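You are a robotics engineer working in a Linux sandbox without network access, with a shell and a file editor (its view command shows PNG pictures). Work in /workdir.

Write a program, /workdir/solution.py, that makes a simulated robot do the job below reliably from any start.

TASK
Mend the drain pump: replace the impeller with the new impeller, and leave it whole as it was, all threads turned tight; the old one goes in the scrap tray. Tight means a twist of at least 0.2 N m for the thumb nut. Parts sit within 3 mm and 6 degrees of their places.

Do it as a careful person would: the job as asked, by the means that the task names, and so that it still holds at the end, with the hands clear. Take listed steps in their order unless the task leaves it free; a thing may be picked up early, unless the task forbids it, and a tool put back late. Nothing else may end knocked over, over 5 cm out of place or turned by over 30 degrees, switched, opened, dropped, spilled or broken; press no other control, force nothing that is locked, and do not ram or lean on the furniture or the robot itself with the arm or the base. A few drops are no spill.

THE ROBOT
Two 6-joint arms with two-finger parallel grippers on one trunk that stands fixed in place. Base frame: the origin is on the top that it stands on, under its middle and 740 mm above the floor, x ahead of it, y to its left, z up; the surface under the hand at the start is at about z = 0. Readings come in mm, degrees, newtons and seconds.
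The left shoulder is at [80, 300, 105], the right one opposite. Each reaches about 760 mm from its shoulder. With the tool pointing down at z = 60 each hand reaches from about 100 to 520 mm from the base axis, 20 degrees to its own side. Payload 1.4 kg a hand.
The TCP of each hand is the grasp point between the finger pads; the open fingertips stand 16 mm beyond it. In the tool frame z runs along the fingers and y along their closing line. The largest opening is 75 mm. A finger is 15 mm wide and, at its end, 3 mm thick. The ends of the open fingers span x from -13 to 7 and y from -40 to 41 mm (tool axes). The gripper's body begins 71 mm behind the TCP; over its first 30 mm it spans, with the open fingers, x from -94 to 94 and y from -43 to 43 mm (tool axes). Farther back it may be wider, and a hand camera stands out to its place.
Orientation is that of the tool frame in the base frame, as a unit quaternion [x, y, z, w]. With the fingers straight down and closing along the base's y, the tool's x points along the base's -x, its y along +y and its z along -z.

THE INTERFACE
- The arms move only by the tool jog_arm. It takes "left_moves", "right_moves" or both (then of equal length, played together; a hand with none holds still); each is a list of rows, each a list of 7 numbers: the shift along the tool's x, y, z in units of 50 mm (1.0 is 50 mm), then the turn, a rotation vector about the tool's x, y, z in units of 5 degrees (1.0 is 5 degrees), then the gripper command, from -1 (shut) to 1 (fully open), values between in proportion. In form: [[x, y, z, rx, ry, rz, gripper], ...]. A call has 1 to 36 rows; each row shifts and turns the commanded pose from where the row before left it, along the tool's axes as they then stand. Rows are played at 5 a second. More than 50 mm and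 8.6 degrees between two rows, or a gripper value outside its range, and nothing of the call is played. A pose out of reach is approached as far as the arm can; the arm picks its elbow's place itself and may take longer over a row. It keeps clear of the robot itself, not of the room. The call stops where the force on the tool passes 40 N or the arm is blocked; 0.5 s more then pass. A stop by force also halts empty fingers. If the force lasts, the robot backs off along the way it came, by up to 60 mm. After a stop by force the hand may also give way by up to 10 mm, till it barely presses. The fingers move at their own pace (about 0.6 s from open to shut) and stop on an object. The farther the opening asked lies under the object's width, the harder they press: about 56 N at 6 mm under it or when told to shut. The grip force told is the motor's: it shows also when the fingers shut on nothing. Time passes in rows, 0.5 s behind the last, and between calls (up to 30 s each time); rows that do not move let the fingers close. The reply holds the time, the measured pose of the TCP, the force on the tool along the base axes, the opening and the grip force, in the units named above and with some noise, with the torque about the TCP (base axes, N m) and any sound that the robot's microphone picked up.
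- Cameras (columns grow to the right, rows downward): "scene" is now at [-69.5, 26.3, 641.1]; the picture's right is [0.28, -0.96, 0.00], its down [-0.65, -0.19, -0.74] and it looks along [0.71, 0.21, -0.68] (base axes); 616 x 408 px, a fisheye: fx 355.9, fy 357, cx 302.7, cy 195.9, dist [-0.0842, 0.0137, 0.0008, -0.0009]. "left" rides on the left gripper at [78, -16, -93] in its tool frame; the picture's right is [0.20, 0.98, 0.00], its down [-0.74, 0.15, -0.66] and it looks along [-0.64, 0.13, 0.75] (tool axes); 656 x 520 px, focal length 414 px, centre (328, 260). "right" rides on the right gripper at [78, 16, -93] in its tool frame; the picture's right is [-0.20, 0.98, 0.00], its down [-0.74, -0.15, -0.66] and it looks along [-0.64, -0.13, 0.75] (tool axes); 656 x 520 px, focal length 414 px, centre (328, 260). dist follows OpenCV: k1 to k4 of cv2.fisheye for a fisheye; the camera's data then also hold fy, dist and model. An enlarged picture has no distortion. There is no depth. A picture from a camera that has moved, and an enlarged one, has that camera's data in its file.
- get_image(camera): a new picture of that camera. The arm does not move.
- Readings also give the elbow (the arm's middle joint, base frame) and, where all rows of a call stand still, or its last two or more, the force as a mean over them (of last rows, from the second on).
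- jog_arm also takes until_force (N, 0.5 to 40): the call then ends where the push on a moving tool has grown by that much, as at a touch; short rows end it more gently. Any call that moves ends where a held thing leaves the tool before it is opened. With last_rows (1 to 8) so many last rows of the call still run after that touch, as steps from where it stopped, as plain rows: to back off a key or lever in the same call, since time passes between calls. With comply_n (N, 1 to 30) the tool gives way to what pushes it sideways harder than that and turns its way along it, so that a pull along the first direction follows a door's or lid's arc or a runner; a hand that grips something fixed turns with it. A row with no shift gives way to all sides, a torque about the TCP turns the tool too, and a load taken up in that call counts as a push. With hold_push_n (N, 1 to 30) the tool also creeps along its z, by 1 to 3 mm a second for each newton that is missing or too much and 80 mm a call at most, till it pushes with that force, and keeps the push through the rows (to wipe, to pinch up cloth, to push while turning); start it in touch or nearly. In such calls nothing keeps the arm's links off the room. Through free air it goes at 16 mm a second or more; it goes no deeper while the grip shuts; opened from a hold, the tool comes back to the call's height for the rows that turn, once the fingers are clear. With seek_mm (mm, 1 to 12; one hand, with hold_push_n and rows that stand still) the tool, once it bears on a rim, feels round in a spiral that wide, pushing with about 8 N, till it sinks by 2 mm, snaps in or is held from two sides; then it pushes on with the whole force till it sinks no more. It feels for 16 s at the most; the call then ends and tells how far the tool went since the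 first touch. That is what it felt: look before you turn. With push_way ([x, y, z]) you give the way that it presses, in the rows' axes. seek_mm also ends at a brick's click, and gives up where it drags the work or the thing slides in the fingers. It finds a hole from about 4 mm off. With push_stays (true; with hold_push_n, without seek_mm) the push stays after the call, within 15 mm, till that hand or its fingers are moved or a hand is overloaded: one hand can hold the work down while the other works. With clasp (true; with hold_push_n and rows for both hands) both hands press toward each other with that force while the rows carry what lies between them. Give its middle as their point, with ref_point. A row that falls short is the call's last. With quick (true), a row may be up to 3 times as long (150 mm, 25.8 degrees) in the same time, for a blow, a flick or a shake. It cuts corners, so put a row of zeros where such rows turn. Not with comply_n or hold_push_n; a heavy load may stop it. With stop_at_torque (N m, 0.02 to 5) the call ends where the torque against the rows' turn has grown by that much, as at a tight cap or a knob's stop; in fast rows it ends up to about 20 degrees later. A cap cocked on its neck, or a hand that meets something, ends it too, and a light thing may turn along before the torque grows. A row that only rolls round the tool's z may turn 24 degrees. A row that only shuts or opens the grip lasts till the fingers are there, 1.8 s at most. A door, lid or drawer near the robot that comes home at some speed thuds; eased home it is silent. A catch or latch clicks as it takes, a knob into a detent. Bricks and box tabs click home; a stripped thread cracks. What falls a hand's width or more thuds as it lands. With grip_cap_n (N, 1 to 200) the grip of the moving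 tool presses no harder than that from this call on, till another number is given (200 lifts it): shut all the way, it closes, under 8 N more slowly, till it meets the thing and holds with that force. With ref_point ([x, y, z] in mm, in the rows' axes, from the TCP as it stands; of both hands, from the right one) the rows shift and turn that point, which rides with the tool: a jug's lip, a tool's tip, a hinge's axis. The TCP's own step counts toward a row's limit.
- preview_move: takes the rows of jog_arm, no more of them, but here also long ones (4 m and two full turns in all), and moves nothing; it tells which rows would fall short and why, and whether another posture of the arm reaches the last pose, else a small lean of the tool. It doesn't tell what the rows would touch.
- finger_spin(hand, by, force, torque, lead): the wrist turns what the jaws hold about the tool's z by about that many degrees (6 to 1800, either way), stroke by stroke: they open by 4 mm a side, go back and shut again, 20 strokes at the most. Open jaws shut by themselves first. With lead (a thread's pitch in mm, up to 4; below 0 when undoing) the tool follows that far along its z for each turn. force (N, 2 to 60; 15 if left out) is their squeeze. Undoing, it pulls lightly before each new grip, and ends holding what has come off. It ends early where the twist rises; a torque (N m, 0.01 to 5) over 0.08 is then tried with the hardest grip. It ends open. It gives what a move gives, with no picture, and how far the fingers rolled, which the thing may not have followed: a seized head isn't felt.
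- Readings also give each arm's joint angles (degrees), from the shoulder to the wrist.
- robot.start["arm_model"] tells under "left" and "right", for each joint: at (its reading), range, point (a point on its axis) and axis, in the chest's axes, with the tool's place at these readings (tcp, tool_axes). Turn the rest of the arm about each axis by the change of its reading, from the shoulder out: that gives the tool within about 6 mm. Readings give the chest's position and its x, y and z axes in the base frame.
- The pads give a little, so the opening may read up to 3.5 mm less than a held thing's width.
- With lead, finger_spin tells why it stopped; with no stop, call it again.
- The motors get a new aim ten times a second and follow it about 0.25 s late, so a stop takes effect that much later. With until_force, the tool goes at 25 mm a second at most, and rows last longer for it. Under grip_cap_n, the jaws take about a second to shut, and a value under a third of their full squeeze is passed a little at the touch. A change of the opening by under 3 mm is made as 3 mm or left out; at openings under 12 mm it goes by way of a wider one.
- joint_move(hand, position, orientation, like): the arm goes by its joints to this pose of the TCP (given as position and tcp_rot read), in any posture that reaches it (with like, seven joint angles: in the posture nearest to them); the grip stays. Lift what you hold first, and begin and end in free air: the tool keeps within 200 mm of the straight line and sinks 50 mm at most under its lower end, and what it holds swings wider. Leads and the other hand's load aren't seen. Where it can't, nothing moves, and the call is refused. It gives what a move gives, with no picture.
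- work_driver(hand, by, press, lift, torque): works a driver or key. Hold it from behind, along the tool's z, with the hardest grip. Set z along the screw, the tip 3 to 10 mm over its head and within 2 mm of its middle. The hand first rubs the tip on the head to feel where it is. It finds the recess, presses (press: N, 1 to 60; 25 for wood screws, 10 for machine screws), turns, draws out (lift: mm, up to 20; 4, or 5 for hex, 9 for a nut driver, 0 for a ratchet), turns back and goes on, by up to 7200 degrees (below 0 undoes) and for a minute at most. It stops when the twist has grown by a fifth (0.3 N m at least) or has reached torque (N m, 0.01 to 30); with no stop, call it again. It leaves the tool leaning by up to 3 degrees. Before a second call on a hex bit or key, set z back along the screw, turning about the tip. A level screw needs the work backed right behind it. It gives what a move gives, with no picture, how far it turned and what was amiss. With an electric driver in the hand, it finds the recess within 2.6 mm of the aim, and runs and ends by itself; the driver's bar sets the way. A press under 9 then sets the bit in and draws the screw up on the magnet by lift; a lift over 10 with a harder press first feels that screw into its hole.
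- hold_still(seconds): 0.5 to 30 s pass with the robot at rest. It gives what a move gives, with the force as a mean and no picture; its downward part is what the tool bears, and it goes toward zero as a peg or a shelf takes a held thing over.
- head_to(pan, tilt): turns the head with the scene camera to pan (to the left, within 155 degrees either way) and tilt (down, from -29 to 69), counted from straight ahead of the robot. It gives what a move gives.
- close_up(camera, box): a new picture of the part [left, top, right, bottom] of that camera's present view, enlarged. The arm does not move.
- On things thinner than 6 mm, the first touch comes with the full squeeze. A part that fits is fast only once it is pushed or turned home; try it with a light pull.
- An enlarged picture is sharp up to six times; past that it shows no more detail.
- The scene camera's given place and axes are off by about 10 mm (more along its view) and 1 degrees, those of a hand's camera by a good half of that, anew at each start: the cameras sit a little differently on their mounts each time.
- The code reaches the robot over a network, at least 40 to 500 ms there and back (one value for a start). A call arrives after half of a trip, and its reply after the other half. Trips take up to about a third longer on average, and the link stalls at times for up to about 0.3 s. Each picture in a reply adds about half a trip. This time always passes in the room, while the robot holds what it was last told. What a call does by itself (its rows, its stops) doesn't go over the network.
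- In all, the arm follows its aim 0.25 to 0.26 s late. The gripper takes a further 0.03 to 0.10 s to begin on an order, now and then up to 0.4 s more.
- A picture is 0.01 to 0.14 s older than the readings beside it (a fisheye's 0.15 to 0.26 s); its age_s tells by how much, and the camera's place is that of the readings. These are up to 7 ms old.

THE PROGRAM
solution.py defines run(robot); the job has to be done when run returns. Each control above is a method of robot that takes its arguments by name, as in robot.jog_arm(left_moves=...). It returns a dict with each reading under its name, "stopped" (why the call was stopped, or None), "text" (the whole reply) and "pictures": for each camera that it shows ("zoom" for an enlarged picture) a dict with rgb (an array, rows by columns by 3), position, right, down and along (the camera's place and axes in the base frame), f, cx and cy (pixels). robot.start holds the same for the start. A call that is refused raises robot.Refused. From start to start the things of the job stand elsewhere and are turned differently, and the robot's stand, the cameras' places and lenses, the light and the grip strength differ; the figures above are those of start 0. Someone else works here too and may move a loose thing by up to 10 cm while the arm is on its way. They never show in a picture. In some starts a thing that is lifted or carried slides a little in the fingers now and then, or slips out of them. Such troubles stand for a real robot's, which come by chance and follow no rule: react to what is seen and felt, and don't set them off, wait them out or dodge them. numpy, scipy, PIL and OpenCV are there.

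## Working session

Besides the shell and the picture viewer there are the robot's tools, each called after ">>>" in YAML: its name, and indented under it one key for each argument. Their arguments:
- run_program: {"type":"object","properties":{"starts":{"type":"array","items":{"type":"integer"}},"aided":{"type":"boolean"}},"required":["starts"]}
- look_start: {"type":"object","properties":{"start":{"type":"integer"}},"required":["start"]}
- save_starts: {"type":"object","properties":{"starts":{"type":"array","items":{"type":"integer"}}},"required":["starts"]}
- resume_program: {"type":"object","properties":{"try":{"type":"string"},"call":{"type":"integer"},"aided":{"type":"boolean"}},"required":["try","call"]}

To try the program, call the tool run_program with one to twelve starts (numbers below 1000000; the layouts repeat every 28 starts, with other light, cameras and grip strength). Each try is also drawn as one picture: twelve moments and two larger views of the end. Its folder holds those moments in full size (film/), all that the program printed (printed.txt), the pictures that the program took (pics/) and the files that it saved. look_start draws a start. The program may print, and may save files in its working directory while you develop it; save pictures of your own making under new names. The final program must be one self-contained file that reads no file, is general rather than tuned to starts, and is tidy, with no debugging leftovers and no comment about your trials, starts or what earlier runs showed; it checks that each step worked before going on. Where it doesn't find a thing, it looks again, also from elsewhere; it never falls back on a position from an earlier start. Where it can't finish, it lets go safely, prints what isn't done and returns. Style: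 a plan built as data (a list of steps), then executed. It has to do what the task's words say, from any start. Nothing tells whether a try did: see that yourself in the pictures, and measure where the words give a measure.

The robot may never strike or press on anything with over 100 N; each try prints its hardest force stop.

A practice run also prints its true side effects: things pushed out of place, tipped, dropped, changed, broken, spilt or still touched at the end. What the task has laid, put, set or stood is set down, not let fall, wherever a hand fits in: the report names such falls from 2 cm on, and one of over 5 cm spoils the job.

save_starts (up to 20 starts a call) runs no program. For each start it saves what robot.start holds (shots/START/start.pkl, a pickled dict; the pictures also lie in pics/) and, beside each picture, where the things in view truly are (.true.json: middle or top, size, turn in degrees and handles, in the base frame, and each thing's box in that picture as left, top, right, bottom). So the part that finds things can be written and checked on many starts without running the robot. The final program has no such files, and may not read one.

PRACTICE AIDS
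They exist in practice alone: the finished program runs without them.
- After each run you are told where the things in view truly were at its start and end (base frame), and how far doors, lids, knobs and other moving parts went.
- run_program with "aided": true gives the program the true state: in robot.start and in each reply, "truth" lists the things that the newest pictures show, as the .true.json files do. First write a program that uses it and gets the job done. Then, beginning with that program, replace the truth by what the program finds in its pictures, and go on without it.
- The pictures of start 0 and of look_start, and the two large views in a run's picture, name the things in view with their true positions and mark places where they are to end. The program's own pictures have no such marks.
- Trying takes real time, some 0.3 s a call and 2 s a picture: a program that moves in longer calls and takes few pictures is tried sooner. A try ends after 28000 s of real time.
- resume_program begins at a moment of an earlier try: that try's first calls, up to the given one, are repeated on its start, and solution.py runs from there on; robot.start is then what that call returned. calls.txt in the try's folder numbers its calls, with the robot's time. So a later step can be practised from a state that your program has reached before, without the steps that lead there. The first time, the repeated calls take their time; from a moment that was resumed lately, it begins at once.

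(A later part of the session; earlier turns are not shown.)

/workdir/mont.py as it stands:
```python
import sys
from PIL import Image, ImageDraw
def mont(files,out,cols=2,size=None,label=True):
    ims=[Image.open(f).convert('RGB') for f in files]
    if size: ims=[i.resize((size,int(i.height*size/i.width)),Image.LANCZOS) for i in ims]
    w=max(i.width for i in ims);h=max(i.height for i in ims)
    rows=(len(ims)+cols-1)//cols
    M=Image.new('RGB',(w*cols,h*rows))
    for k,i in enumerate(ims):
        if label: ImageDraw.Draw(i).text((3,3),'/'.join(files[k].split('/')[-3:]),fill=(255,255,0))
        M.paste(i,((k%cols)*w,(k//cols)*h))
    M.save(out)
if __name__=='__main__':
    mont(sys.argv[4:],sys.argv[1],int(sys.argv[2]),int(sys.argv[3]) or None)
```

```bash
cd /workdir && cat src/70_scout.py src/75_skills.py src/80_plan.py
```

```text
# --------------------------------------------------------- moving and seeing

HEAD_VIEWS = (0, 60), (55, 55), (-55, 55), (0, 38), (125, 64), (-125, 64)
SEEN, FOUND, SURELY_FOUND = .5, .6, .75
HOME, NEARLY_HOME = 2.5, 3.8


class Scout(Bench):
    """Moves the arms over the bench, and keeps track of the things on it."""

    def swing(self, arm, goal):
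        for q in self.route(arm, goal):
            arm.swing(q)

    def rest(self, arm):
        goal = self.resting(arm)
        if abs(goal - arm.q).max() > 5:
            self.swing(arm, goal)

    def travel(self, arm, aim):
        """Bring a tool to the pose that aim() gives, with a last look before it gets over the pump."""
        self.rest(self.other(arm))
        *vias, goal = self.route(arm, arm.joints(aim()))
        for q in vias:
            arm.swing(q)
        far = norm((aim() - arm.pose)[:3, 3])
        if far > 90 and self.over_pump(aim()):
            arm.swing(goal + (arm.q - goal) * 60 / far)
            self.gauge(arm, 50)
        arm.swing(arm.joints(aim()))

    def hover(self, arm, thing, tool):
        """Bring open fingers over a thing."""
        arm.opening = thing.grasp.opening
        self.travel(arm, lambda: shift(z=self.lift(thing.pose)) @ thing.pose @ tool)

    def head_views(self):
        for pan, tilt in HEAD_VIEWS:
            self.robot.head_to(pan=pan, tilt=tilt)
            view = View(self.robot, 'scene')
            view.camera = self.head_error @ view.camera
            yield view

    def hand_views(self, points):
        for point in points:
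            for arm in sorted(self.arms, key=lambda arm: norm(arm_root(arm.side) - point)):
                q = self.choose_lookout(arm, point)
                if q is not None:
                    self.rest(self.other(arm))
                    self.swing(arm, q)
                    yield View(self.robot, arm.side, arm.pose @ arm.eye)

    def all_views(self, near):
        if near is not None:
            yield from self.hand_views([near[:3, 3]])
        for arm in self.arms:
            self.rest(arm)
        yield from self.head_views()
        yield from self.hand_views([act(self.pump.at, (x, y, 0)) for x, y in ((0, 100), (0, -100), (130, 0), (-130, 0))])
        yield from self.hand_views([np.array([x, y, 0]) for x, y in product((150, 350), (-400, -200, 200, 400))])

    def search(self, things, views, enough):
        """Look for those of the things whose place isn't known, in one view after another, till each scores enough."""
        scores = {thing: FOUND for thing in things if thing.at is None}
        while min(scores.values(), default=1) <= enough and (view := next(views, None)):
            robot = [MAST, *(solid for arm in self.arms if arm.side != view.name for solid in arm_solids(arm.side, arm.q))]
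            for thing, score in scores.items():
                if score <= enough:
                    scores[thing] = self.search_view(thing, view, self.solids(thing) + robot, score)

    def search_view(self, thing, view, known, best):
        """Place a thing where it shows best in a view, if that beats the best score so far. Returns the new best."""
        for spot in view.spots(thing.cue, known)[:4]:
            score, place = view.examine(thing, self.whole(thing), spot, known)
            refuted = view.name == 'scene' and any(norm((place - T)[:3, 3]) < 15 for T in thing.not_at)
            if score > best and not refuted:
                best = score
                thing.put(place)
            if best > SURELY_FOUND:
                break
        return best

    def find(self, thing):
        """Make sure that a thing's place is known."""
        if thing.at is None and thing.last_seen is not None and self.over_pump(thing.last_seen):
            self.search_seat(thing)
        self.search([thing], self.all_views(thing.last_seen), FOUND)
        if thing.at is None:
            raise Trouble(f'the {thing.name} is nowhere to be seen')

    def search_seat(self, part):
        """See whether a part that got away over the pump sits on it."""
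        part.put(shift(z=part.seat.stays / 2) @ part.seat.pose, self.pump)
        try:
            arm, tool = self.choose_grasp(part, part.pose, ())
            self.hover(arm, part, tool)
            if not self.check_seat(arm, part, 50):
                part.put(None)
        except (Trouble, self.robot.Refused):
            part.put(None)
            raise

    def others(self, picture, *shown):
        return [(thing.shape, inv(picture.camera) @ thing.pose)
                for thing in self.things.values() if thing.at is not None and thing not in shown]

    def see(self, arm, thing, wide=0, slack=0, without=None, picture=None):
        """Sight a thing that stands on the table, with its parts; it may be so many mm from its place."""
        picture = picture or arm.look(thing.cue.lens)
        parts = [part for part in self.carried(thing) if part is not without]
        fit, thing.at = arm.sight(picture, self.whole(thing, without), thing.at, self.others(picture, thing, *parts),
                                  wide, spread(slack, slack, 0, 0, 0, slack / 3))
        return fit.score > SEEN

    def measure(self, picture, thing, cov, loose_cov, turns):
        """The score and the pose of a thing in the frame of what carries it. It may have shifted or turned."""
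        others, expected = self.others(picture, thing), inv(picture.camera) @ thing.pose
        edges_at = partial(picture.edges, thing.shape, others=others)
        fit = picture.fit(edges_at, expected, cov)
        if fit.score < SURELY_FOUND:
            shifted = picture.fit(edges_at, expected, loose_cov, 40, (.96, 1, 1.04), turns)
            fit = shifted if shifted.score > fit.score + .05 else fit
        return fit.score, inv(thing.on.pose) @ picture.camera @ fit.pose

    def measure_grip(self, thing, picture):
        """Measure how a held thing sits in the fingers, where it may roll and pivot. Tells whether it shows there."""
        pivots = Rotation.from_rotvec(np.outer(range(-12, 13, 4), thing.at[1, :3]), degrees=True).as_matrix()
        turns = [pivot @ rz(roll) for pivot in pivots for roll in range(-28, 29, 4) if abs(roll) <= thing.period / 2]
        score, at = self.measure(picture, thing, spread(2, 2, 2, 1, 1, 1), spread(4, 4, 4, 3, 3, 3), turns)
        if score > SEEN:
            thing.at = at
        return score > SEEN

    def check_grip(self, thing, picture):
        if not thing.on.holds(thing) or not self.measure_grip(thing, picture):
            raise Trouble(f'the {thing.name} is not in the fingers as it should be')

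    def gauge(self, arm, wide=0):
        """Sight the pump, and measure what the arm holds in the same picture. Tells whether the pump was seen."""
        picture = arm.look()
        seen = self.see(arm, self.pump, wide, picture=picture)
        for thing in self.carried(arm):
            self.check_grip(thing, picture)
        return seen

    def check_seat(self, arm, part, wide=0):
        """Measure how a part sits on the pump. Tells whether it is there."""
        picture = arm.look()
        if not self.see(arm, self.pump, wide, without=part, picture=picture):
            raise Trouble('the pump is not seen')
        turns = map(rz, range(-30, 30, 10) if part.seat.pressed else [0])
        score, at = self.measure(picture, part, spread(.8, .8, 2, .3, .3, 3), spread(1, 1, 6, 1, 1, 4), turns)
        if score > SEEN:
            seat, rise = part.seat, at[2, 3] - part.seat.pose[2, 3]
            rise = max(rise, 0) if seat.stays or rise > HOME else 0
            part.at = shift(z=rise) @ seat.pose @ frame(rz(heading(at) if seat.pressed else 0))
        return score > SEEN
# ------------------------------------------------------------------ the work

TIGHT = .38  # N m; the task's measure, with a margin for what the motors can feel


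class Strokes:
    """An arm's turns round a nut, between a first and a last heading; toward the last one undoes it."""

    def __init__(self, nut, arm, tilt, first, last):
        self.nut, self.arm, self.tilt, self.first, self.last = nut, arm, tilt, first, last
        self.most = int(10 * 360 / (last - first))

    def turn(self, to, rise=0, **options):
        """Turn the tool to a heading. Returns False if a torque stopped it."""
        arm, nut, middle = self.arm, self.nut, (self.first + self.last) / 2
        now = middle + wrap(heading(inv(nut.pose) @ arm.pose) - 180 - middle)
        yaws = np.linspace(now, to, int(abs(to - now) / 22) + 2)[1:]
        path = [arm.joints(shift(z=rise) @ nut.pose @ nut.tool(yaw, self.tilt)) for yaw in yaws]
        return arm.follow(path, quick=True, **options)

    def twists(self, start, end):
        """Tighten from one heading to another in small steps, and read the twist after each."""
        for yaw in np.arange(start - 7.5, end, -7.5):
            self.turn(yaw)
            yield self.arm.moment[2]


class Mechanic(Scout):
    """The steps of the job. Each goes on from whatever state it finds, and raises Trouble if it didn't work."""

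    def look_round(self, *things):
        self.search(things, self.head_views(), SURELY_FOUND)
        if self.pump.at is None:
            for arm in self.arms:
                self.rest(arm)
            raise Trouble('the pump is nowhere to be seen')

    def get_bearings(self):
        """Measure each hand's camera and, by the pump, the errors of each arm and of the head."""
        for arm in self.arms:
            self.rest(arm)
        arms = sorted(self.arms, key=lambda arm: norm(arm_root(arm.side) - self.pump.at[:3, 3]))
        for arm in arms:
            if arm.eye is arm.mount:
                arm.find_eye()
            lookout, before = self.choose_lookout(arm, self.pump.at[:3, 3]), self.pump.at
            if lookout is not None:
                self.rest(self.other(arm))
                self.swing(arm, lookout)
                if arm.eye is arm.mount and not arm.find_eye():
                    raise Trouble(f'the {arm.side} camera does not show its fingers well')
                if not self.see(arm, self.pump, 110, 25 if arm is arms[0] else 5):
                    raise Trouble('the pump is not where it seemed to be')
            error = self.pump.at @ inv(before)
            self.head_error = error @ self.head_error
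            for thing in self.carried(None):
                if thing.at is not None and thing is not self.pump:
                    thing.put(error @ thing.at)

    def sight_again(self, arm, thing, wide=0, slack=0):
        """Sight a thing on the table or a part on the pump; if it's gone, forget its place."""
        if thing.on is self.pump:
            there = self.check_seat(arm, thing, wide)
        else:
            there = self.see(arm, thing, wide, slack)
        if not there:
            thing.not_at.append(thing.pose)
            thing.lose()
            raise Trouble(f'the {thing.name} is not where it was')

    def come_down(self, arm, thing, tool):
        """Bring open fingers round a thing, sighting it on the way."""
        self.hover(arm, thing, tool)
        self.sight_again(arm, thing, 60, 12)
        if self.room_at(arm, thing, thing.pose)(tool) < 0:
            raise Trouble(f'the {thing.name} has to be taken another way')
        above = thing.box[2, 1] - thing.grasp.tips + 6
        if self.lift(thing.pose) > above + 12:
            arm.line(shift(z=above) @ thing.pose @ tool)
            self.sight_again(arm, thing, 25, 1)
        arm.line(thing.pose @ tool, 8)
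        self.sight_again(arm, thing, 0, 1)
        arm.nudge(thing.pose @ tool, 1.2)

    def take(self, thing, goal=None, spins=()):
        """Get hold of a thing, if possible so that it can be brought to a goal."""
        self.find(thing)
        if thing.on not in self.arms:
            arm, tool = self.choose_grasp(thing, thing.pose if goal is None else goal, spins)
            self.come_down(arm, thing, tool)
            arm.grip(thing)
            tool = arm.pose
            if not arm.pull(thing.grasp.pull):
                raise Trouble(f'the {thing.name} does not come off')
            self.lift_off(arm, thing, tool)

    def lift_off(self, arm, thing, tool):
        """Lift a thing that was gripped with the tool at this pose, and has come free."""
        place = thing.pose
        thing.put(inv(tool) @ place, arm)
        arm.line(shift(z=self.lift(place)) @ tool, 8)
        self.check_grip(thing, arm.look())

    def carry(self, thing, place):
        """Bring a held thing over a place."""
        self.travel(thing.on, lambda: shift(z=self.lift(place)) @ place @ inv(thing.at))

    def let_go(self, thing, place, on=None):
        arm = thing.on
        arm.relax()
        arm.fingers(thing.grasp.opening)
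        thing.put(inv(on.pose) @ place if on else place, on)
        arm.line(shift(z=self.lift(place)) @ arm.pose, 12)

    def set_down(self, thing, place):
        """Stand a held thing on a place under it."""
        arm = thing.on
        self.measure_grip(thing, arm.look())
        if not arm.holds(thing) or abs(arm.lower(place @ inv(thing.at))) > 12:
            raise Trouble(f'the {thing.name} does not come down as it should')
        self.let_go(thing, standing(thing.pose[:2, 3], heading(thing.pose), place[2, 3]))
        self.sight_again(arm, thing, 30, 3)

    def park(self, thing, near):
        place = self.choose_spot(thing, near[:3, 3])
        self.carry(thing, place)
        self.set_down(thing, place)

    def fetch(self, thing, goal, spins):
        """Bring a thing over a goal, by way of the table if no one grasp will do. Returns the goal as it is turned."""
        for _ in range(3):
            self.take(thing, goal, spins)
            room, place = self.choose_spin(thing, goal, spins)
            if room > TOO_NEAR:
                self.carry(thing, place)
                return place
            self.park(thing, goal)
        raise Trouble(f'no hand can bring the {thing.name} to its place')

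    def set_aside(self, part):
        self.find(part)
        if part.on:
            self.take(part)
            self.park(part, self.pump.at)

    def scrap(self, part, tray):
        self.find(tray)
        self.find(part)
        if part.on or (abs(act(inv(tray.at), part.at[:3, 3])[:2]) > tray.box[:2, 1]).any():
            self.fetch(part, tray.at @ shift(z=TRAY_FLOOR), ALL_ROUND)
            self.sight_again(part.on, tray, 60, 12)
            self.set_down(part, standing(tray.at[:2, 3], heading(part.pose), TRAY_FLOOR))

    def line_up(self, part, place):
        """Bring a held part to a place on the pump, the last bit straight down."""
        arm = part.on
        for height in 14, 5:
            if height == 5 or part.pose[2, 3] > place[2, 3] + height + 4:
                arm.line(shift(z=height) @ place @ inv(part.at), 8)
                self.gauge(arm)
        for _ in range(4):
            over = arm.raised(place @ inv(part.at), 5)
            if arm.miss(over)[1] < .7:
                break
            arm.nudge(over, .45)
            self.gauge(arm)
        arm.line(arm.raised(arm.pose, place[2, 3] - part.pose[2, 3] - 3))

    def slip_on(self, part, seat):
        """Lower a held part over the studs or the shaft."""
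        arm, meets, stays = part.on, part.seat.meets, part.seat.stays
        if not self.gauge(arm, 40):
            raise Trouble('the pump is not seen')
        error = np.zeros(3)
        for aside in (0, 0), (0, 0), (0, 0), (1.3, 0), (-1.3, 0), (0, 1.3), (0, -1.3):
            place = shift(*error) @ seat @ shift(*aside)
            if part.pose[2, 3] > seat[2, 3] + meets - 5:
                self.line_up(part, place @ shift(z=meets))
            arm.lower(place @ shift(z=stays) @ inv(part.at), beyond=8)
            self.gauge(arm)
            rise = part.pose[2, 3] - seat[2, 3]
            if rise - error[2] < stays + NEARLY_HOME:
                return
            if abs(rise - meets) < 5:
                # It stands on the rim, whose height is known: so far is the camera's distance off.
                ray = (part.pose - arm.pose @ arm.eye)[:3, 3]
                error = ray * (rise - meets) / ray[2] * [.7, .7, 1]
        raise Trouble(f'the {part.name} does not go on')

    def press_home(self, part):
        arm, tool = part.on, part.on.pose
        for force in range(10, 53, 6):
            if 'snap' not in arm.heard:
                arm.press(tool, force)
        if 'snap' not in arm.heard:
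            raise Trouble(f'the {part.name} does not snap home')

    def fit(self, part):
        """Put a part on the pump; a nut is left loose on its stud."""
        def is_on():
            return part.on is self.pump and part.rise < part.seat.stays + NEARLY_HOME

        self.find(part)
        if not is_on():
            seat = self.fetch(part, self.pump.at @ part.seat.pose, range(0, 360, part.period))
            arm, arm.heard = part.on, ''
            self.slip_on(part, seat)
            if part.seat.pressed:
                self.press_home(part)
            self.let_go(part, seat @ shift(z=part.seat.stays), self.pump)
            self.sight_again(arm, part)
            if not is_on():
                raise Trouble(f'the {part.name} sits too high')

    def reach_nut(self, nut):
        """Bring open fingers round a nut on its stud."""
        strokes = Strokes(nut, *self.choose_strokes(nut))
        room = self.room_at(strokes.arm, nut, nut.pose)
        tools = [nut.tool(yaw, strokes.tilt) for yaw in np.linspace(strokes.first, strokes.last, 9)]
        self.come_down(strokes.arm, nut, max(tools, key=room))
        return strokes

    def regrip(self, strokes, yaw):
        """Open, turn back to a heading and measure the nut."""
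        strokes.arm.opening = strokes.nut.grasp.opening
        strokes.turn(yaw, wait=3)
        self.sight_again(strokes.arm, strokes.nut)
        strokes.arm.nudge(strokes.nut.pose @ strokes.nut.tool(yaw, strokes.tilt), 2)
        strokes.arm.grip(strokes.nut)

    def leave_nut(self, strokes):
        strokes.nut.put(strokes.nut.seat.pose, self.pump)
        self.withdraw(strokes.arm)

    def unscrew(self, nut):
        self.find(nut)
        if nut.on is self.pump:
            strokes = self.reach_nut(nut)
            arm = strokes.arm
            for _ in range(strokes.most):
                self.regrip(strokes, strokes.first)
                strokes.turn(strokes.last, 1)
                tool = arm.pose
                if nut.rise > nut.seat.stays - 2.2 and arm.holds(nut) and arm.pull(9):
                    return self.lift_off(arm, nut, tool)
            raise Trouble(f'the {nut.name} does not come off')

    def run_down(self, nut):
        self.fit(nut)
        strokes = self.reach_nut(nut)
        for _ in range(strokes.most):
            self.regrip(strokes, strokes.last)
            if not strokes.turn(strokes.first, -2, stop_at_torque=.35) and nut.rise < HOME:
                return self.leave_nut(strokes)
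        raise Trouble(f'the {nut.name} does not run down its stud')

    def tighten(self, nut):
        strokes = self.reach_nut(nut)
        strokes.turn(strokes.last)
        idle = np.median(list(strokes.twists(strokes.last, strokes.last - 40)))
        for _ in range(4):
            self.regrip(strokes, strokes.last)
            felt = []
            for twist_felt in strokes.twists(strokes.last, strokes.first):
                felt.append(twist_felt - idle)
                if len(felt) > 2 and np.mean(felt[-3:]) > TIGHT and nut.rise < HOME:
                    return self.leave_nut(strokes)
        raise Trouble(f'the {nut.name} does not get tight')

    def withdraw(self, arm):
        """Let go of anything that isn't carried, and rise clear of the work."""
        load = self.carried(arm)
        if not load and arm.opening < arm.width - 2:
            arm.relax()
            arm.fingers(min(arm.width + 17, OPEN))
        lowest = load[0].pose if load else arm.pose @ shift(z=22)
        rise = self.lift(lowest) if self.pump.at is not None else 0
        if rise > 3:
            arm.line(shift(z=rise) @ arm.pose, 10)

    def recover(self):
        """After trouble: note what was dropped, get the hands clear, and set down what sits badly in them."""
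        for arm in self.arms:
            for thing in self.carried(arm):
                if not arm.holds(thing):
                    thing.lose()
            self.withdraw(arm)
            for thing in self.carried(arm):
                if not self.measure_grip(thing, arm.look()):
                    self.park(thing, thing.pose)

    def clear_hands(self):
        for arm in self.arms:
            for thing in self.carried(arm):
                self.park(thing, thing.pose)
        for arm in self.arms:
            self.rest(arm)


# ------------------------------------------------------------------ the plan

PLAN = [
    (Mechanic.look_round, 'pump', 'scrap tray', 'leaflet', 'new impeller'),
    (Mechanic.get_bearings,),
    (Mechanic.find, 'scrap tray'),
    (Mechanic.find, 'new impeller'),
    (Mechanic.unscrew, 'first thumb nut'),
    (Mechanic.set_aside, 'first thumb nut'),
    (Mechanic.unscrew, 'second thumb nut'),
    (Mechanic.set_aside, 'second thumb nut'),
    (Mechanic.set_aside, 'lint chamber'),
    (Mechanic.set_aside, 'volute'),
    (Mechanic.scrap, 'old impeller', 'scrap tray'),
    (Mechanic.fit, 'new impeller'),
    (Mechanic.fit, 'volute'),
    (Mechanic.fit, 'lint chamber'),
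    (Mechanic.run_down, 'first thumb nut'),
    (Mechanic.run_down, 'second thumb nut'),
    (Mechanic.tighten, 'second thumb nut'),
    (Mechanic.tighten, 'first thumb nut'),
    (Mechanic.clear_hands,)]
TRIES = 5


def in_words(step):
    action, *names = step
    return f"{action.__name__.replace('_', ' ')} {', '.join(names)}".strip()


def attempt(mechanic, step):
    """Do a step, with fresh tries after trouble. Tells whether it worked."""
    action, *names = step
    for setbacks in range(TRIES):
        mechanic.setbacks = setbacks
        try:
            if setbacks:
                mechanic.recover()
            action(mechanic, *(mechanic.things[name] for name in names))
            return True
        except (Trouble, mechanic.robot.Refused) as trouble:
            print(f'{in_words(step)}: {trouble}')
    return False


def run(robot):
    mechanic = Mechanic(robot)
    for done, step in enumerate(PLAN):
        if not attempt(mechanic, step):
            attempt(mechanic, (Mechanic.recover,))
            attempt(mechanic, PLAN[-1])
            print('Not done:', '; '.join(map(in_words, PLAN[done:-1])))
            return
    print('The pump has its new impeller and is closed tight; the old one is in the scrap tray.')
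```

```bash
cd /workdir && cat mk.sh dev/dbg.py dev/full.py dev/offline.py dev/replay.py dev/lib.py dev/ed.py
```

```text
#!/bin/bash
# mk.sh [python line] : src + logging harness (+ a line such as 'UNTIL=6' or 'RESUME="/workdir/runs/../step4.pkl"')
cd /workdir; cat src/*.py dev/dbg.py dev/full.py > solution.py; for l in "$@"; do echo "$l" >> solution.py; done
python -c "import ast;ast.parse(open('solution.py').read())"
# development only: logging, overlays
import pickle, sys, time, os
np.set_printoptions(precision=2,suppress=True,linewidth=200)
LOGF=open('log.txt','a') if os.path.basename(os.getcwd()).count('_start') else sys.stdout
def log(*a): print(*a,file=LOGF,flush=True)
def overlay(pic,edges_at,fit,scale=1):
    im=cv2.resize((255*(pic.rgb/255.)**.8).astype('uint8'),None,fx=scale,fy=scale,interpolation=cv2.INTER_CUBIC)
    e=edges_at(fit.pose)
    if len(e.points):
        g,w=pic.match(e,2); ok=(norm(g-e.pixels,1)<1)&(w>0)
        for p,o in zip(e.pixels,ok): cv2.circle(im,tuple(int(x) for x in ((p+.5)*scale-.5)*16),12,(0,255,0) if o else (255,0,255),-1,cv2.LINE_AA,4)
    return im
class Rec:
    n=0; truth=None
    def __init__(s,robot):
        s.r=robot; s.start=robot.start; s.Refused=robot.Refused; s.calls=[]; s.last=robot.start; s.truth=robot.start.get('truth')
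    def __getattr__(s,name):
        def f(**k):
            try: r=getattr(s.r,name)(**k)
            except s.Refused as e:
                log('REFUSED',name,e); raise
            Rec.n+=1
            e={a:b for a,b in r.items() if a!='pictures'}
            if r.get('truth'): s.truth=r['truth']
            with open('calls.pkl','ab') as F: pickle.dump((Rec.n,name,k,e),F)
            h=k.get('hand') or ('left' if 'left_moves' in k else 'right' if 'right_moves' in k else None)
            opts={a:b for a,b in k.items() if not a.endswith('moves') and a not in('hand','position','orientation')}
            if h and h+'_position' in r:
                extra=[l for l in r['text'].split('\n') if not l.startswith(('t:','left_','right_','chest','head pan')) and 'joints allow' not in l]
                log(f"#{Rec.n} t{r['t']} {name[:6]} {h[0]} n{len(k.get(h+'_moves',[]))}",r[h+'_position'],'F',r[h+'_force'],r[h+'_moment'],'w',r[h+'_width'],r[h+'_grip_force'],opts or '',*extra)
                s.last=r
            else: log(f'#{Rec.n}',name,opts)
            for p in r.get('pictures',{}).values(): p['n']=Rec.n
            return r
        return f
_init=Picture.__init__
def _i(s,d,*a): _init(s,d,*a); s.n=d.get('n',0); s.k=0; s.data=d
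Picture.__init__=_i
_fit=Picture.fit
def _f(s,edges_at,expected,cov,*a,**k):
    t=time.time(); f=_fit(s,edges_at,expected,cov,*a,**k); s.k+=1
    log(f'   fit {s.n}.{s.k} {sys._getframe(1).f_code.co_name} score {f.score:.2f} n {f.count} moved',untwist(inv(expected)@f.pose),'sd',np.sqrt(np.diag(f.cov)),f'{time.time()-t:.1f}s')
    if LOGF is not sys.stdout: cv2.imwrite(f'fit{s.n:04d}_{s.k}.jpg',overlay(s,edges_at,f)[...,::-1],[1,92])
    return f
Picture.fit=_f
def true(robot,name): return [t for t in robot.truth if t['name']==name]
def tell(robot,*names):
    log('   TRUTH',[(t['name'],t['centre'],t['yaw'],t['tilt']) for t in robot.truth if 'centre' in t and any(n in t['name'] for n in names)])
def keep(name,**k): pickle.dump(k,open(name+'.pkl','wb'))
def keep_view(name,arm,pic,**k): keep(name,data=pic.data,camera=pic.camera,hidden=pic.hidden,eye=arm.eye,pose=arm.pose,width=arm.width,**k)
def save_arm(name,*arms,**k): keep(name,arms=[{a:b for a,b in x.__dict__.items() if a!='robot'} for x in arms],n=Rec.n,**k); log('SAVED',name,'at call',Rec.n)
def load_arm(path,robot):
    d=pickle.load(open(path,'rb')); out=[]
    for a in d['arms']: x=Arm.__new__(Arm); x.__dict__.update(a); x.robot=robot; out.append(x)
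    Rec.n=d['n']; return out,d
def pumpshape(n):
    parts=[BASE,moved(VOLUTE,shift(z=65)),moved(CHAMBER,shift(z=95)),moved(NUT,shift(STUD,0,125)),moved(NUT,shift(-STUD,0,125))]
    return sum(parts[:n],[])

# development harness
_attempt,_run=attempt,run
def state(m): return dict(arms=[{a:b for a,b in x.__dict__.items() if a!='robot'} for x in m.arms],things={n:dict(at=t.at,on=None if t.on is None else getattr(t.on,'side',None) or t.on.name,last_seen=t.last_seen,not_at=t.not_at) for n,t in m.things.items()},head_error=m.head_error,table_end=m.table_end,n=Rec.n)
def restore(robot,path):
    d=pickle.load(open(path,'rb')); m=Mechanic.__new__(Mechanic); m.robot=robot; m.things=the_things(); m.pump=m.things['pump']; m.head_error=d['head_error']; m.table_end=d['table_end']; m.arms=[]; m.setbacks=0; m.chance=np.random.default_rng(0); m.head_error=m.head_error if m.head_error.ndim==2 else shift(*m.head_error)
    for a in d['arms']: x=Arm.__new__(Arm); x.play=np.zeros(6); x.__dict__.update(a); x.robot=robot; m.arms.append(x)
    for n,t in d['things'].items():
        m.things[n].__dict__.update(t); m.things[n].on={None:None,'left':m.arms[0],'right':m.arms[1],**m.things}[t['on']]
    Rec.n=d['n']; return m
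_print=print
def print(*a,**k):
    _print(*a,**k)
    if not k: _print('!!',*a,file=LOGF,flush=True)
def attempt(m,step):
    i=PLAN.index(step) if step in PLAN else 99; keep(f'step{i}',**state(m)); log(f'==== STEP {i} {in_words(step)} at call {Rec.n} t{m.robot.last["t"]} wall {time.time()-T0:.0f}')
    ok=_attempt(m,step)
    log('   BELIEF',[(n[:9],t.pose[:3,3].round(1).tolist(),round(heading(t.pose))) for n,t in m.things.items() if t.at is not None]); log('   offsets',[a.offsets for a in m.arms])
    if m.robot.truth: tell(m.robot,'')
    return ok
def traced(cls,*names):
    for name in names:
        def wrapit(f,name):
            def g(s,*a,**k):
                log('  >',name,*[getattr(x,'name',None) or getattr(x,'side','') for x in a]); r=f(s,*a,**k)
                if name in('gauge','check_grip') :
                    for t in s.things.values():
                        if t.on in s.arms and t.seat is not None and name=='gauge': log('    miss',untwist(inv(s.pump.at@t.seat.pose)@t.pose))
                elif name=='check_seat': log('  < seat',r,round(a[1].rise,2),[(t['centre'],t['yaw']) for t in s.robot.truth or [] if t['name'][-3:]==a[1].name[-3:] and t['centre'][2]>50])
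                elif isinstance(r,(float,bool,tuple)): log('  <',name,[getattr(x,'side',x) if not isinstance(x,np.ndarray) else (x[:3,3].round(0),round(heading(x))) for x in r] if isinstance(r,tuple) else r)
                return r
            g.__name__=name; return g
        setattr(cls,name,wrapit(getattr(cls,name),name))
traced(Mechanic,'come_down','lift_off','carry','let_go','set_down','line_up','slip_on','press_home','withdraw','recover','gauge','check_seat','choose_grasp','choose_spin','choose_strokes','search_view')
_follow=Arm.follow
def _fo(s,path,*a,**k):
    q0=s.q.copy(); r=_follow(s,path,*a,**k)
    with open('follow.pkl','ab') as F: pickle.dump(dict(n=Rec.n,side=s.side,q0=q0,path=path,q=s.q,cmd=inverse(s.side,s.command),opening=s.opening,width=s.width,opts=k,who=sys._getframe(1).f_code.co_name),F)
    return r
Arm.follow=_fo
_sight=Arm.sight
def _si(s,picture,shape,place,*a,**k):
    o=s.offsets.copy(); fit,p=_sight(s,picture,shape,place,*a,**k)
    with open('sight.pkl','ab') as F: pickle.dump(dict(n=Rec.n,side=s.side,q=s.q,before=o,offsets=s.offsets,fit=tuple(fit),place=p,eye=s.eye,solids=len(shape),width=s.width,opening=s.opening),F)
    return fit,p
Arm.sight=_si
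T0=time.time()
RESUME=None; UNTIL=99
def run(robot):
    r=Rec(robot)
    if RESUME is None and UNTIL==99: return _run(r)
    m=restore(r,RESUME) if RESUME else Mechanic(r); k=int(RESUME.split('step')[-1][:-4]) if RESUME else 0
    for step in PLAN[k:UNTIL]:
        if not attempt(m,step): print('GAVE UP'); return
    keep(f'step{UNTIL}',**state(m)); log('END at call',Rec.n)
import sys; sys.path.insert(0,'/workdir/dev'); from lib import *
def restore(path):
    d=pickle.load(open(path,'rb')); m=Mechanic.__new__(Mechanic); m.robot=None; m.things=the_things(); m.pump=m.things['pump']; m.head_error=d['head_error']; m.table_end=d['table_end']; m.arms=[]; m.setbacks=0; m.chance=np.random.default_rng(0); m.head_error=m.head_error if m.head_error.ndim==2 else shift(*m.head_error)
    for a in d['arms']: x=Arm.__new__(Arm); x.play=np.zeros(6); x.__dict__.update(a); x.robot=None; m.arms.append(x)
    for n,t in d['things'].items():
        m.things[n].__dict__.update(t); m.things[n].on={None:None,'left':m.arms[0],'right':m.arms[1],**m.things}[t['on']]
    return m
import sys; sys.path.insert(0,'/workdir/dev'); from lib import *
from servo import load
from calls import calls
import glob
def pics(d):
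    """call number -> picture file"""
    files=sorted(glob.glob(d+'/pics/*.png')); files=[f for f in files if not os.path.basename(f).startswith('000_')]
    ns=[n for n,name,k,e in calls(d) if name in('get_image','close_up')]
    assert len(ns)==len(files),(len(ns),len(files)); return dict(zip(ns,files))
def picture(f,s):
    p=Picture(loadpic(f)); p.camera=forward(s['side'],s['q']+s['offsets'])@s['eye']; hide_gripper(p,inv(s['eye']),s['width']); return p
import glob,sys
_src=''.join(open(f).read() for f in sorted(glob.glob('/workdir/src/*.py')))
exec(compile(_src,'src','exec'))
import pickle,time,os,json
from PIL import Image
np.set_printoptions(precision=2,suppress=True,linewidth=200)
def overlay(pic,edges_at,T,scale=1):
    im=cv2.resize((255*(pic.rgb/255.)**.8).astype('uint8'),None,fx=scale,fy=scale,interpolation=cv2.INTER_CUBIC)
    e=edges_at(T)
    if len(e.points):
        g,w=pic.match(e,2); ok=(norm(g-e.pixels,1)<1)&(w>0)
        for p,o in zip(e.pixels,ok): cv2.circle(im,tuple(int(x) for x in ((p+.5)*scale-.5)*16),12,(0,255,0) if o else (255,0,255),-1,cv2.LINE_AA,4)
    return im
def view(path):
    d=pickle.load(open(path,'rb')); p=Picture(d['data']); p.camera=d['camera']; p.hidden=d['hidden']; p.d=d; return p
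def loadpic(png):
    d=json.load(open(png[:-4]+'.json')); d['rgb']=np.array(Image.open(png).convert('RGB')); return d
def sheet(ims,out,cols=3):
    h=max(i.shape[0] for i in ims); w=max(i.shape[1] for i in ims); M=np.zeros((h*((len(ims)+cols-1)//cols),w*cols,3),'uint8')
    for k,i in enumerate(ims): M[k//cols*h:k//cols*h+i.shape[0],k%cols*w:k%cols*w+i.shape[1]]=i
    Image.fromarray(M).save(out)
def sub(p,a,b):
    p='/workdir/src/'+p if '/' not in p else p
    s=open(p).read(); assert s.count(a)==1,(p,a,s.count(a)); open(p,'w').write(s.replace(a,b))
def cut(p,a,b,new):
    p='/workdir/src/'+p if '/' not in p else p
    s=open(p).read(); assert s.count(a)==1,(p,a,s.count(a)); i=s.index(a); j=s.index(b,i+1); open(p,'w').write(s[:i]+new+s[j:])
```

```bash
cd /workdir/runs/031_start10 && grep -E "^====|^!!|stopped|heard|REFUSED" log.txt | cut -c1-220; awk '/==== STEP 13/,/==== STEP 14/' log.txt | cut -c1-240
```

```text
==== STEP 0 look round pump, scrap tray, leaflet, new impeller at call 0 t0.0 wall 0
==== STEP 1 get bearings at call 6 t0.0 wall 56
==== STEP 2 find scrap tray at call 15 t40.1 wall 91
==== STEP 3 find new impeller at call 15 t40.1 wall 91
==== STEP 4 unscrew first thumb nut at call 15 t40.1 wall 91
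==== STEP 5 set aside first thumb nut at call 86 t161.3 wall 284
==== STEP 6 unscrew second thumb nut at call 104 t181.5 wall 316
==== STEP 7 set aside second thumb nut at call 169 t290.2 wall 499
==== STEP 8 set aside lint chamber at call 187 t309.0 wall 532
==== STEP 9 set aside volute at call 218 t351.4 wall 602
==== STEP 10 scrap old impeller, scrap tray at call 248 t392.8 wall 668
#260 t411.9 jog_ar l n1 [254.4, 148.5, 109.4] F [2.9, -1.9, -0.8] [-0.03, -0.06, -0.01] w 13.9 53.5  heard: pop
==== STEP 11 fit new impeller at call 281 t432.3 wall 733
#318 t478.9 jog_ar l n2 [252.5, 150.3, 94.6] F [2.1, 0.6, 19.2] [-0.05, 0.26, -0.01] w 13.9 56.5  heard: snap
==== STEP 12 fit volute at call 322 t483.1 wall 827
==== STEP 13 fit lint chamber at call 370 t532.9 wall 923
!! fit lint chamber: the lint chamber is not where it was
!! fit lint chamber: the pump is not seen
==== STEP 14 run down first thumb nut at call 432 t675.8 wall 1246
#532 t826.5 jog_ar l n10 [250.6, 198.1, 147.5] F [-0.5, -0.4, 0.6] [0.06, 0.1, -0.01] w 24.4 49.9 {'quick': True, 'stop_at_torque': 0.35} stopped in row 7 (left hand): the torque grew by the amount asked; the commanded p
==== STEP 15 run down second thumb nut at call 536 t830.2 wall 1504
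#627 t971.5 jog_ar l n10 [245.0, 100.6, 147.7] F [0.6, -0.4, 0.7] [0.16, 0.02, -0.11] w 24.4 50.3 {'quick': True, 'stop_at_torque': 0.35} stopped in row 3 (left hand): the torque grew by the amount asked; the commanded p
==== STEP 16 tighten second thumb nut at call 631 t975.2 wall 1758
==== STEP 17 tighten first thumb nut at call 655 t1001.4 wall 1817
==== STEP 18 clear hands at call 677 t1027.2 wall 1861
!! The pump has its new impeller and is closed tight; the old one is in the scrap tray.
==== STEP 13 fit lint chamber at call 370 t532.9 wall 923
  > choose_grasp lint chamber  
  < choose_grasp ['left', (array([-7.,  0., 26.]), 180)]
  > come_down left lint chamber 
#371 t539.1 jog_ar l n22 [237.0, 318.4, 186.7] F [3.4, 0.3, 2.7] [-0.06, 0.05, -0.14] w 75.1 0.2 
#372 t542.1 jog_ar l n12 [210.4, 391.0, 83.1] F [2.7, 0.5, 1.8] [-0.1, 0.05, -0.08] w 75.1 0.0 
#373 get_image {'camera': 'left'}
   fit 373.1 sight score 0.31 n 349 moved [-15.28   3.71  -0.42   0.48   0.32   3.19] sd [1.86 0.49 1.69 0.75 0.68 0.56] 1.5s
!! fit lint chamber: the lint chamber is not where it was
  > recover
  > withdraw left
  > withdraw right
#374 t546.4 jog_ar l n12 [223.5, 393.7, 149.6] F [-1.1, -1.9, -0.7] [0.06, 0.04, 0.1] w 75.1 0.0 
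#375 head_to {'pan': 0, 'tilt': 60}
#376 get_image {'camera': 'scene'}
  > search_view lint chamber scene  
#377 close_up {'camera': 'scene', 'box': [42, 165, 167, 290]}
   fit 377.1 examine score 0.98 n 60 moved [-29.52  38.19   6.7   -0.52  -0.3  -55.63] sd [ 7.06  5.52 10.33  1.23  1.22  2.22] 3.6s
   fit 377.1 examine score 0.96 n 79 moved [ 2.01 -0.74  2.14 -0.57 -0.63 -0.42] sd [5.82 4.5  8.58 0.97 0.99 1.61] 1.5s
  < search_view 0.9632352941176471
  > choose_grasp lint chamber  
  < choose_grasp ['left', (array([ 1., -0., 26.]), 0)]
  > come_down left lint chamber 
#378 t553.7 jog_ar l n14 [197.1, 481.6, 76.5] F [-1.6, -4.5, -1.3] [0.01, 0.04, -0.11] w 75.1 0.2 
#379 get_image {'camera': 'left'}
   fit 379.1 sight score 0.66 n 388 moved [11.65 -0.11  2.97 -1.08 -1.3  -0.29] sd [0.24 0.3  0.34 0.67 0.49 0.14] 1.1s
#380 t556.0 jog_ar l n2 [199.3, 470.9, 55.9] F [-2.5, -3.2, 0.4] [0.05, 0.02, -0.02] w 75.1 0.1 
#381 get_image {'camera': 'left'}
   fit 381.1 sight score 0.70 n 442 moved [ 0.9   0.34 -0.12 -0.37  0.03  0.03] sd [0.2  0.21 0.28 0.46 0.32 0.12] 1.2s
#382 t558.8 jog_ar l n4 [199.2, 469.2, 24.0] F [-1.0, -0.2, 1.7] [-0.03, 0.02, -0.05] w 75.1 0.1 
#383 get_image {'camera': 'left'}
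   fit 383.1 sight score 0.60 n 597 moved [-0.24 -0.38 -0.23  0.05  0.27 -0.02] sd [0.14 0.14 0.17 0.32 0.21 0.09] 0.3s
#384 t560.1 jog_ar l n1 [199.9, 470.8, 23.3] F [1.0, 2.1, -0.3] [-0.04, 0.01, -0.01] w 75.1 0.1 
#385 t560.9 jog_ar l n1 [200.2, 471.5, 22.3] F [0.4, 2.3, 0.1] [-0.05, 0.06, -0.04] w 75.1 0.0 
#386 t561.8 jog_ar l n1 [200.3, 471.5, 24.0] F [2.1, 4.1, -1.1] [-0.01, -0.05, -0.08] w 75.1 0.1 
#387 t562.6 jog_ar l n1 [200.5, 471.5, 23.8] F [1.0, 0.9, 0.1] [-0.04, -0.02, -0.04] w 75.1 0.0 
#388 t563.6 jog_ar l n1 [200.6, 471.4, 23.8] F [0.2, 1.5, 0.6] [-0.03, -0.03, 0.02] w 55.1 50.5 
#389 t564.5 jog_ar l n1 [199.8, 468.9, 32.2] F [-1.0, -3.3, -3.1] [0.08, -0.09, -0.05] w 55.1 51.0 
  > lift_off left lint chamber 
#390 t566.2 jog_ar l n6 [200.3, 470.4, 78.4] F [0.3, -0.6, -3.5] [0.05, -0.07, 0.03] w 55.1 51.1 
#391 get_image {'camera': 'left'}
   fit 391.1 measure score 0.67 n 547 moved [-0.78 -0.32  0.14 -0.19  0.24  0.31] sd [0.18 0.16 0.23 0.34 0.27 0.09] 0.2s
   fit 391.2 measure score 0.67 n 547 moved [-0.83 -0.39  0.08 -0.34  0.27  0.3 ] sd [0.18 0.17 0.23 0.38 0.27 0.09] 6.7s
  > choose_spin lint chamber  
  < choose_spin [np.float64(20.782274935393616), (array([239., 145.,  95.]), -91)]
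  > carry lint chamber 
#392 t577.7 jog_ar l n17 [313.9, 196.5, 183.6] F [-0.1, 0.9, -2.4] [0.04, -0.07, -0.06] w 55.1 51.6 
#393 t578.9 jog_ar l n3 [238.3, 147.1, 173.5] F [1.6, 2.0, -1.4] [-0.02, -0.11, -0.02] w 55.1 51.4 
  > slip_on lint chamber 
  > gauge left 
#394 get_image {'camera': 'left'}
   fit 394.1 sight score 0.50 n 186 moved [ 7.18  8.96  0.21  0.73 -0.82  0.12] sd [0.31 0.19 0.95 0.16 0.22 0.24] 2.4s
   fit 394.2 measure score 0.64 n 542 moved [-0.03  0.05 -0.    0.07 -0.02 -0.05] sd [0.17 0.14 0.22 0.32 0.26 0.09] 0.3s
   fit 394.3 measure score 0.66 n 542 moved [-0.09  0.02 -0.08  0.05  0.07 -0.06] sd [0.17 0.15 0.22 0.35 0.27 0.09] 6.8s
    miss [ 0.24 -2.37 54.59 -0.34  0.35  0.22]
!! fit lint chamber: the pump is not seen
  > recover
  > withdraw left
#395 get_image {'camera': 'left'}
   fit 395.1 measure score 0.66 n 543 moved [-0.01 -0.02 -0.   -0.03  0.03  0.  ] sd [0.17 0.14 0.22 0.32 0.26 0.08] 0.3s
   fit 395.2 measure score 0.68 n 543 moved [-0.15 -0.17 -0.18 -0.28  0.24 -0.05] sd [0.16 0.17 0.21 0.38 0.26 0.09] 8.7s
  > withdraw right
  > choose_spin lint chamber  
  < choose_spin [np.float64(20.705650983946953), (array([239., 145.,  95.]), -91)]
  > carry lint chamber 
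#396 t596.3 jog_ar l n1 [239.2, 147.7, 173.1] F [-2.0, -0.1, -1.1] [0.06, 0.01, 0.01] w 55.1 50.9 
  > slip_on lint chamber 
  > gauge left 
#397 get_image {'camera': 'left'}
   fit 397.1 sight score 0.54 n 176 moved [ 7.16  8.86 -0.38  0.8  -0.68 -0.36] sd [0.3  0.17 0.84 0.18 0.27 0.24] 3.0s
   fit 397.2 measure score 0.68 n 539 moved [ 0.02 -0.03  0.03 -0.04 -0.   -0.03] sd [0.17 0.15 0.22 0.34 0.25 0.09] 0.3s
   fit 397.3 measure score 0.71 n 533 moved [-0.12 -0.16 -0.14 -0.31  0.18 -0.07] sd [0.17 0.17 0.21 0.38 0.26 0.09] 9.2s
    miss [-4.88 -9.12 54.77 -0.99  0.99  0.08]
  > line_up lint chamber 
#398 t607.0 jog_ar l n2 [246.6, 143.9, 164.5] F [1.7, -0.5, 2.5] [0.12, 0.06, -0.01] w 55.1 50.3 
  > gauge left
#399 get_image {'camera': 'left'}
   fit 399.1 sight score 0.58 n 228 moved [ 0.32 -0.23 -0.78 -0.09  0.   -0.1 ] sd [0.21 0.14 0.64 0.19 0.21 0.2 ] 0.5s
   fit 399.2 measure score 0.70 n 543 moved [-0.01  0.04 -0.    0.11  0.03  0.01] sd [0.18 0.15 0.23 0.34 0.26 0.08] 0.3s
   fit 399.3 measure score 0.70 n 540 moved [-0.21 -0.07 -0.26 -0.08  0.31 -0.04] sd [0.17 0.18 0.22 0.39 0.26 0.09] 12.3s
    miss [-1.69 -0.99 47.1  -0.29  0.68  0.18]
#400 t615.9 jog_ar l n1 [245.0, 141.9, 164.8] F [-0.1, -0.5, -2.3] [0.0, 0.01, 0.04] w 55.1 50.9 
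#401 t616.6 jog_ar l n1 [245.0, 142.1, 165.3] F [1.2, -0.1, -1.0] [-0.01, 0.05, 0.04] w 55.1 50.7 
#402 t617.4 jog_ar l n1 [245.5, 142.2, 165.4] F [0.7, -1.5, -0.3] [-0.03, 0.06, 0.02] w 55.1 50.5 
#403 t618.2 jog_ar l n1 [245.6, 142.4, 165.2] F [0.0, -0.1, -1.1] [-0.05, -0.04, -0.03] w 55.1 50.4 
  > gauge left
#404 get_image {'camera': 'left'}
   fit 404.1 sight score 0.57 n 239 moved [ 0.55  0.26 -0.24 -0.07 -0.06  0.08] sd [0.2  0.15 0.64 0.18 0.19 0.2 ] 1.0s
   fit 404.2 measure score 0.70 n 541 moved [-0.1  -0.06 -0.12 -0.12  0.08 -0.  ] sd [0.17 0.16 0.22 0.36 0.26 0.09] 0.3s
   fit 404.3 measure score 0.69 n 541 moved [-0.07 -0.12 -0.08 -0.25  0.03 -0.02] sd [0.18 0.18 0.23 0.4  0.28 0.09] 7.2s
    miss [-0.43 -2.26 47.97 -0.03  0.69 -0.11]
#405 t626.6 jog_ar l n1 [245.6, 142.7, 165.2] F [-0.8, -0.8, -0.2] [0.01, 0.05, 0.04] w 55.1 51.3 
#406 t627.4 jog_ar l n1 [245.9, 143.0, 165.2] F [-1.8, -1.3, -1.7] [-0.01, 0.06, 0.02] w 55.1 51.1 
#407 t628.1 jog_ar l n1 [246.1, 143.3, 165.2] F [-1.0, -0.9, -0.1] [-0.02, 0.01, -0.01] w 55.1 51.3 
#408 t628.9 jog_ar l n1 [248.0, 142.8, 165.5] F [0.8, -0.4, 1.1] [0.0, 0.06, 0.0] w 55.1 51.0 
  > gauge left
#409 get_image {'camera': 'left'}
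   fit 409.1 sight score 0.46 n 245 moved [ 0.01  1.52  2.42  0.57 -0.02 -0.31] sd [0.21 0.24 0.82 0.2  0.19 0.23] 0.5s
   fit 409.2 measure score 0.67 n 540 moved [-0.07  0.04 -0.06  0.12  0.13 -0.01] sd [0.17 0.16 0.22 0.35 0.26 0.08] 0.3s
   fit 409.3 measure score 0.67 n 537 moved [-0.15 -0.   -0.16  0.07  0.27 -0.02] sd [0.16 0.17 0.22 0.38 0.26 0.09] 10.1s
    miss [-0.42 -0.23 48.3   0.48  0.72 -0.08]
#410 t637.7 jog_ar l n1 [244.8, 142.9, 164.8] F [3.2, 1.1, 1.7] [-0.02, -0.02, -0.07] w 55.1 50.7 
#411 t638.5 jog_ar l n1 [244.9, 142.4, 164.9] F [2.3, 0.8, 0.4] [0.0, 0.11, 0.0] w 55.1 50.9 
#412 t639.3 jog_ar l n1 [245.0, 141.9, 165.0] F [3.1, 0.4, 1.4] [-0.03, 0.06, 0.0] w 55.1 51.1 
#413 t640.0 jog_ar l n1 [245.5, 142.0, 165.0] F [0.2, -0.9, -1.2] [0.01, 0.03, 0.01] w 55.1 51.1 
  > gauge left
#414 get_image {'camera': 'left'}
   fit 414.1 sight score 0.57 n 239 moved [-0.18 -0.21 -0.14 -0.09  0.04  0.03] sd [0.19 0.15 0.65 0.19 0.19 0.2 ] 0.5s
   fit 414.2 measure score 0.70 n 540 moved [ 0.01 -0.07  0.01 -0.13 -0.02 -0.01] sd [0.17 0.17 0.21 0.37 0.26 0.09] 0.3s
   fit 414.3 measure score 0.68 n 538 moved [ 0.04 -0.13  0.04 -0.29 -0.08 -0.03] sd [0.18 0.19 0.22 0.41 0.27 0.09] 8.4s
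    miss [-0.52 -2.27 47.77  0.03  0.81 -0.25]
#415 t649.0 jog_ar l n1 [245.8, 142.3, 165.1] F [0.1, -0.2, -0.5] [-0.03, 0.03, 0.01] w 55.1 50.9 
#416 t649.8 jog_ar l n1 [246.3, 142.8, 165.0] F [-0.4, 0.1, -2.0] [0.01, 0.03, -0.06] w 55.1 50.9 
#417 t650.6 jog_ar l n1 [246.6, 143.0, 164.9] F [-2.4, -1.6, -1.8] [0.02, 0.03, 0.01] w 55.1 50.7 
  > gauge left
#418 get_image {'camera': 'left'}
   fit 418.1 sight score 0.56 n 237 moved [-0.07  0.38  0.25  0.07  0.05 -0.03] sd [0.19 0.14 0.6  0.19 0.17 0.19] 0.7s
   fit 418.2 measure score 0.68 n 539 moved [ 0.04 -0.03  0.07 -0.06 -0.04  0.01] sd [0.17 0.17 0.22 0.37 0.26 0.08] 0.3s
   fit 418.3 measure score 0.68 n 539 moved [ 0.05 -0.03  0.09 -0.07 -0.06  0.01] sd [0.18 0.18 0.23 0.39 0.27 0.09] 7.3s
    miss [-0.82 -1.92 47.54  0.01  0.68 -0.06]
#419 t658.6 jog_ar l n1 [247.5, 140.9, 156.2] F [1.6, 1.0, 1.7] [-0.08, 0.04, -0.01] w 55.1 51.2 
#420 t659.4 jog_ar l n1 [247.2, 142.3, 152.0] F [3.9, -2.8, 2.2] [0.13, 0.04, 0.03] w 55.1 50.5 
#421 t660.4 jog_ar l n1 [246.9, 142.7, 146.8] F [-2.9, 0.2, -0.7] [0.12, -0.01, 0.13] w 55.1 51.4 
#422 t661.2 jog_ar l n1 [247.1, 142.8, 143.4] F [0.0, -0.4, -0.6] [0.07, 0.1, 0.07] w 55.1 50.7 
#423 t662.0 jog_ar l n1 [246.9, 142.8, 133.9] F [3.0, -1.3, 1.8] [0.12, 0.03, 0.04] w 55.1 50.8 
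#424 t662.8 jog_ar l n1 [246.3, 142.4, 125.0] F [0.7, -1.0, 2.1] [0.1, 0.05, 0.05] w 55.1 51.0 
#425 t663.6 jog_ar l n1 [246.8, 142.0, 120.7] F [1.1, -0.4, 2.0] [0.08, 0.02, 0.05] w 55.1 50.7 
#426 t664.4 jog_ar l n1 [246.9, 142.2, 119.8] F [0.9, 0.2, 5.0] [0.04, 0.07, 0.04] w 55.1 50.2 
#427 t665.2 jog_ar l n1 [246.5, 141.5, 119.3] F [3.0, 3.8, 9.7] [-0.02, 0.16, -0.01] w 55.1 51.6 
  > gauge left
#428 get_image {'camera': 'left'}
   fit 428.1 sight score 0.66 n 249 moved [ 1.27 -0.18  0.79  0.5  -0.28 -0.32] sd [0.14 0.14 0.38 0.09 0.13 0.15] 0.5s
   fit 428.2 measure score 0.59 n 493 moved [ 0.06  0.   -0.03  0.   -0.23  0.05] sd [0.2  0.17 0.23 0.39 0.3  0.11] 0.3s
   fit 428.3 measure score 0.61 n 488 moved [ 0.64 -0.14  0.61 -0.52 -0.68  0.07] sd [0.24 0.22 0.27 0.49 0.35 0.11] 10.5s
    miss [ 0.88  0.11  0.99 -0.35 -0.55  0.41]
  > let_go lint chamber  pump
#429 t673.2 jog_ar l n1 [246.4, 141.5, 119.8] F [1.9, 2.1, -0.7] [-0.11, 0.02, -0.09] w 55.1 50.4 
#430 t674.2 jog_ar l n1 [246.3, 141.2, 119.8] F [1.7, 1.4, 0.1] [-0.02, -0.02, -0.05] w 75.1 0.0 
#431 t675.8 jog_ar l n5 [244.7, 140.8, 175.5] F [-2.6, 3.0, -2.9] [-0.04, -0.09, -0.06] w 75.1 0.1 
  > check_seat left lint chamber 
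#432 get_image {'camera': 'left'}
   fit 432.1 sight score 0.72 n 295 moved [-1.33  0.05  0.15 -0.04  0.1   0.25] sd [0.15 0.13 0.49 0.12 0.13 0.13] 1.0s
   fit 432.2 measure score 0.68 n 292 moved [ 0.14  0.13  1.69 -0.02 -0.05  0.52] sd [0.22 0.14 0.41 0.28 0.28 0.21] 0.2s
   fit 432.3 measure score 0.72 n 297 moved [ 0.32  0.13  1.84 -0.06 -0.41  0.5 ] sd [0.25 0.27 0.4  0.65 0.5  0.22] 1.0s
  < seat True 0.0 [([250.0, 143.0, 112.0], 90.0)]
   BELIEF [('pump', [239.1, 145.4, 0.0], -91), ('scrap tra', [118.9, 58.7, 0.0], -73), ('leaflet', [358.4, 211.6, 0.0], -101), ('new impel', [239.1, 145.4, 64.0], 149), ('old impel', [117.9, 58.7, 4.0], -84), ('volute', [239.1, 145.4, 65.0]
   offsets [array([ 0.14, -1.35,  0.44,  1.86, -0.87,  3.93]), array([ 0.78, -1.56,  1.08,  3.58,  2.77,  1.51])]
   TRUTH [('seal ring', [250.0, 150.0, 63.0], -90.0, 0), ('pump volute', [250.0, 144.0, 80.0], -90.0, 0), ('lint chamber', [250.0, 143.0, 112.0], 90.0, 0), ('new impeller', [250.0, 150.0, 76.0], 90.0, 0), ('thumb nut', [274.0, 298.0, 8.0], 
==== STEP 14 run down first thumb nut at call 432 t675.8 wall 1246
```

```bash
cd /workdir/runs/031_start10 && ls | grep -v fit0 | head -50; ls film
```

```text
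calls.pkl
calls.txt
film
film.png
follow.pkl
log.txt
pics
printed.txt
sight.pkl
solution.py
step0.pkl
step1.pkl
step10.pkl
step11.pkl
step12.pkl
step13.pkl
step14.pkl
step15.pkl
step16.pkl
step17.pkl
step18.pkl
step2.pkl
step3.pkl
step4.pkl
step5.pkl
step6.pkl
step7.pkl
step8.pkl
step9.pkl
00_0s.png
01_36s.png
02_78s.png
03_115s.png
04_166s.png
05_231s.png
06_359s.png
07_496s.png
08_649s.png
09_765s.png
10_896s.png
11_1032s.png
```

```bash
cd /workdir && python mont.py /tmp/a.png 3 0 runs/031_start10/fit0373_1.jpg runs/031_start10/fit0377_1.jpg runs/031_start10/fit0379_1.jpg runs/031_start10/fit0383_1.jpg runs/031_start10/fit0394_1.jpg runs/031_start10/fit0432_2.jpg
```

```text
(no output)
```

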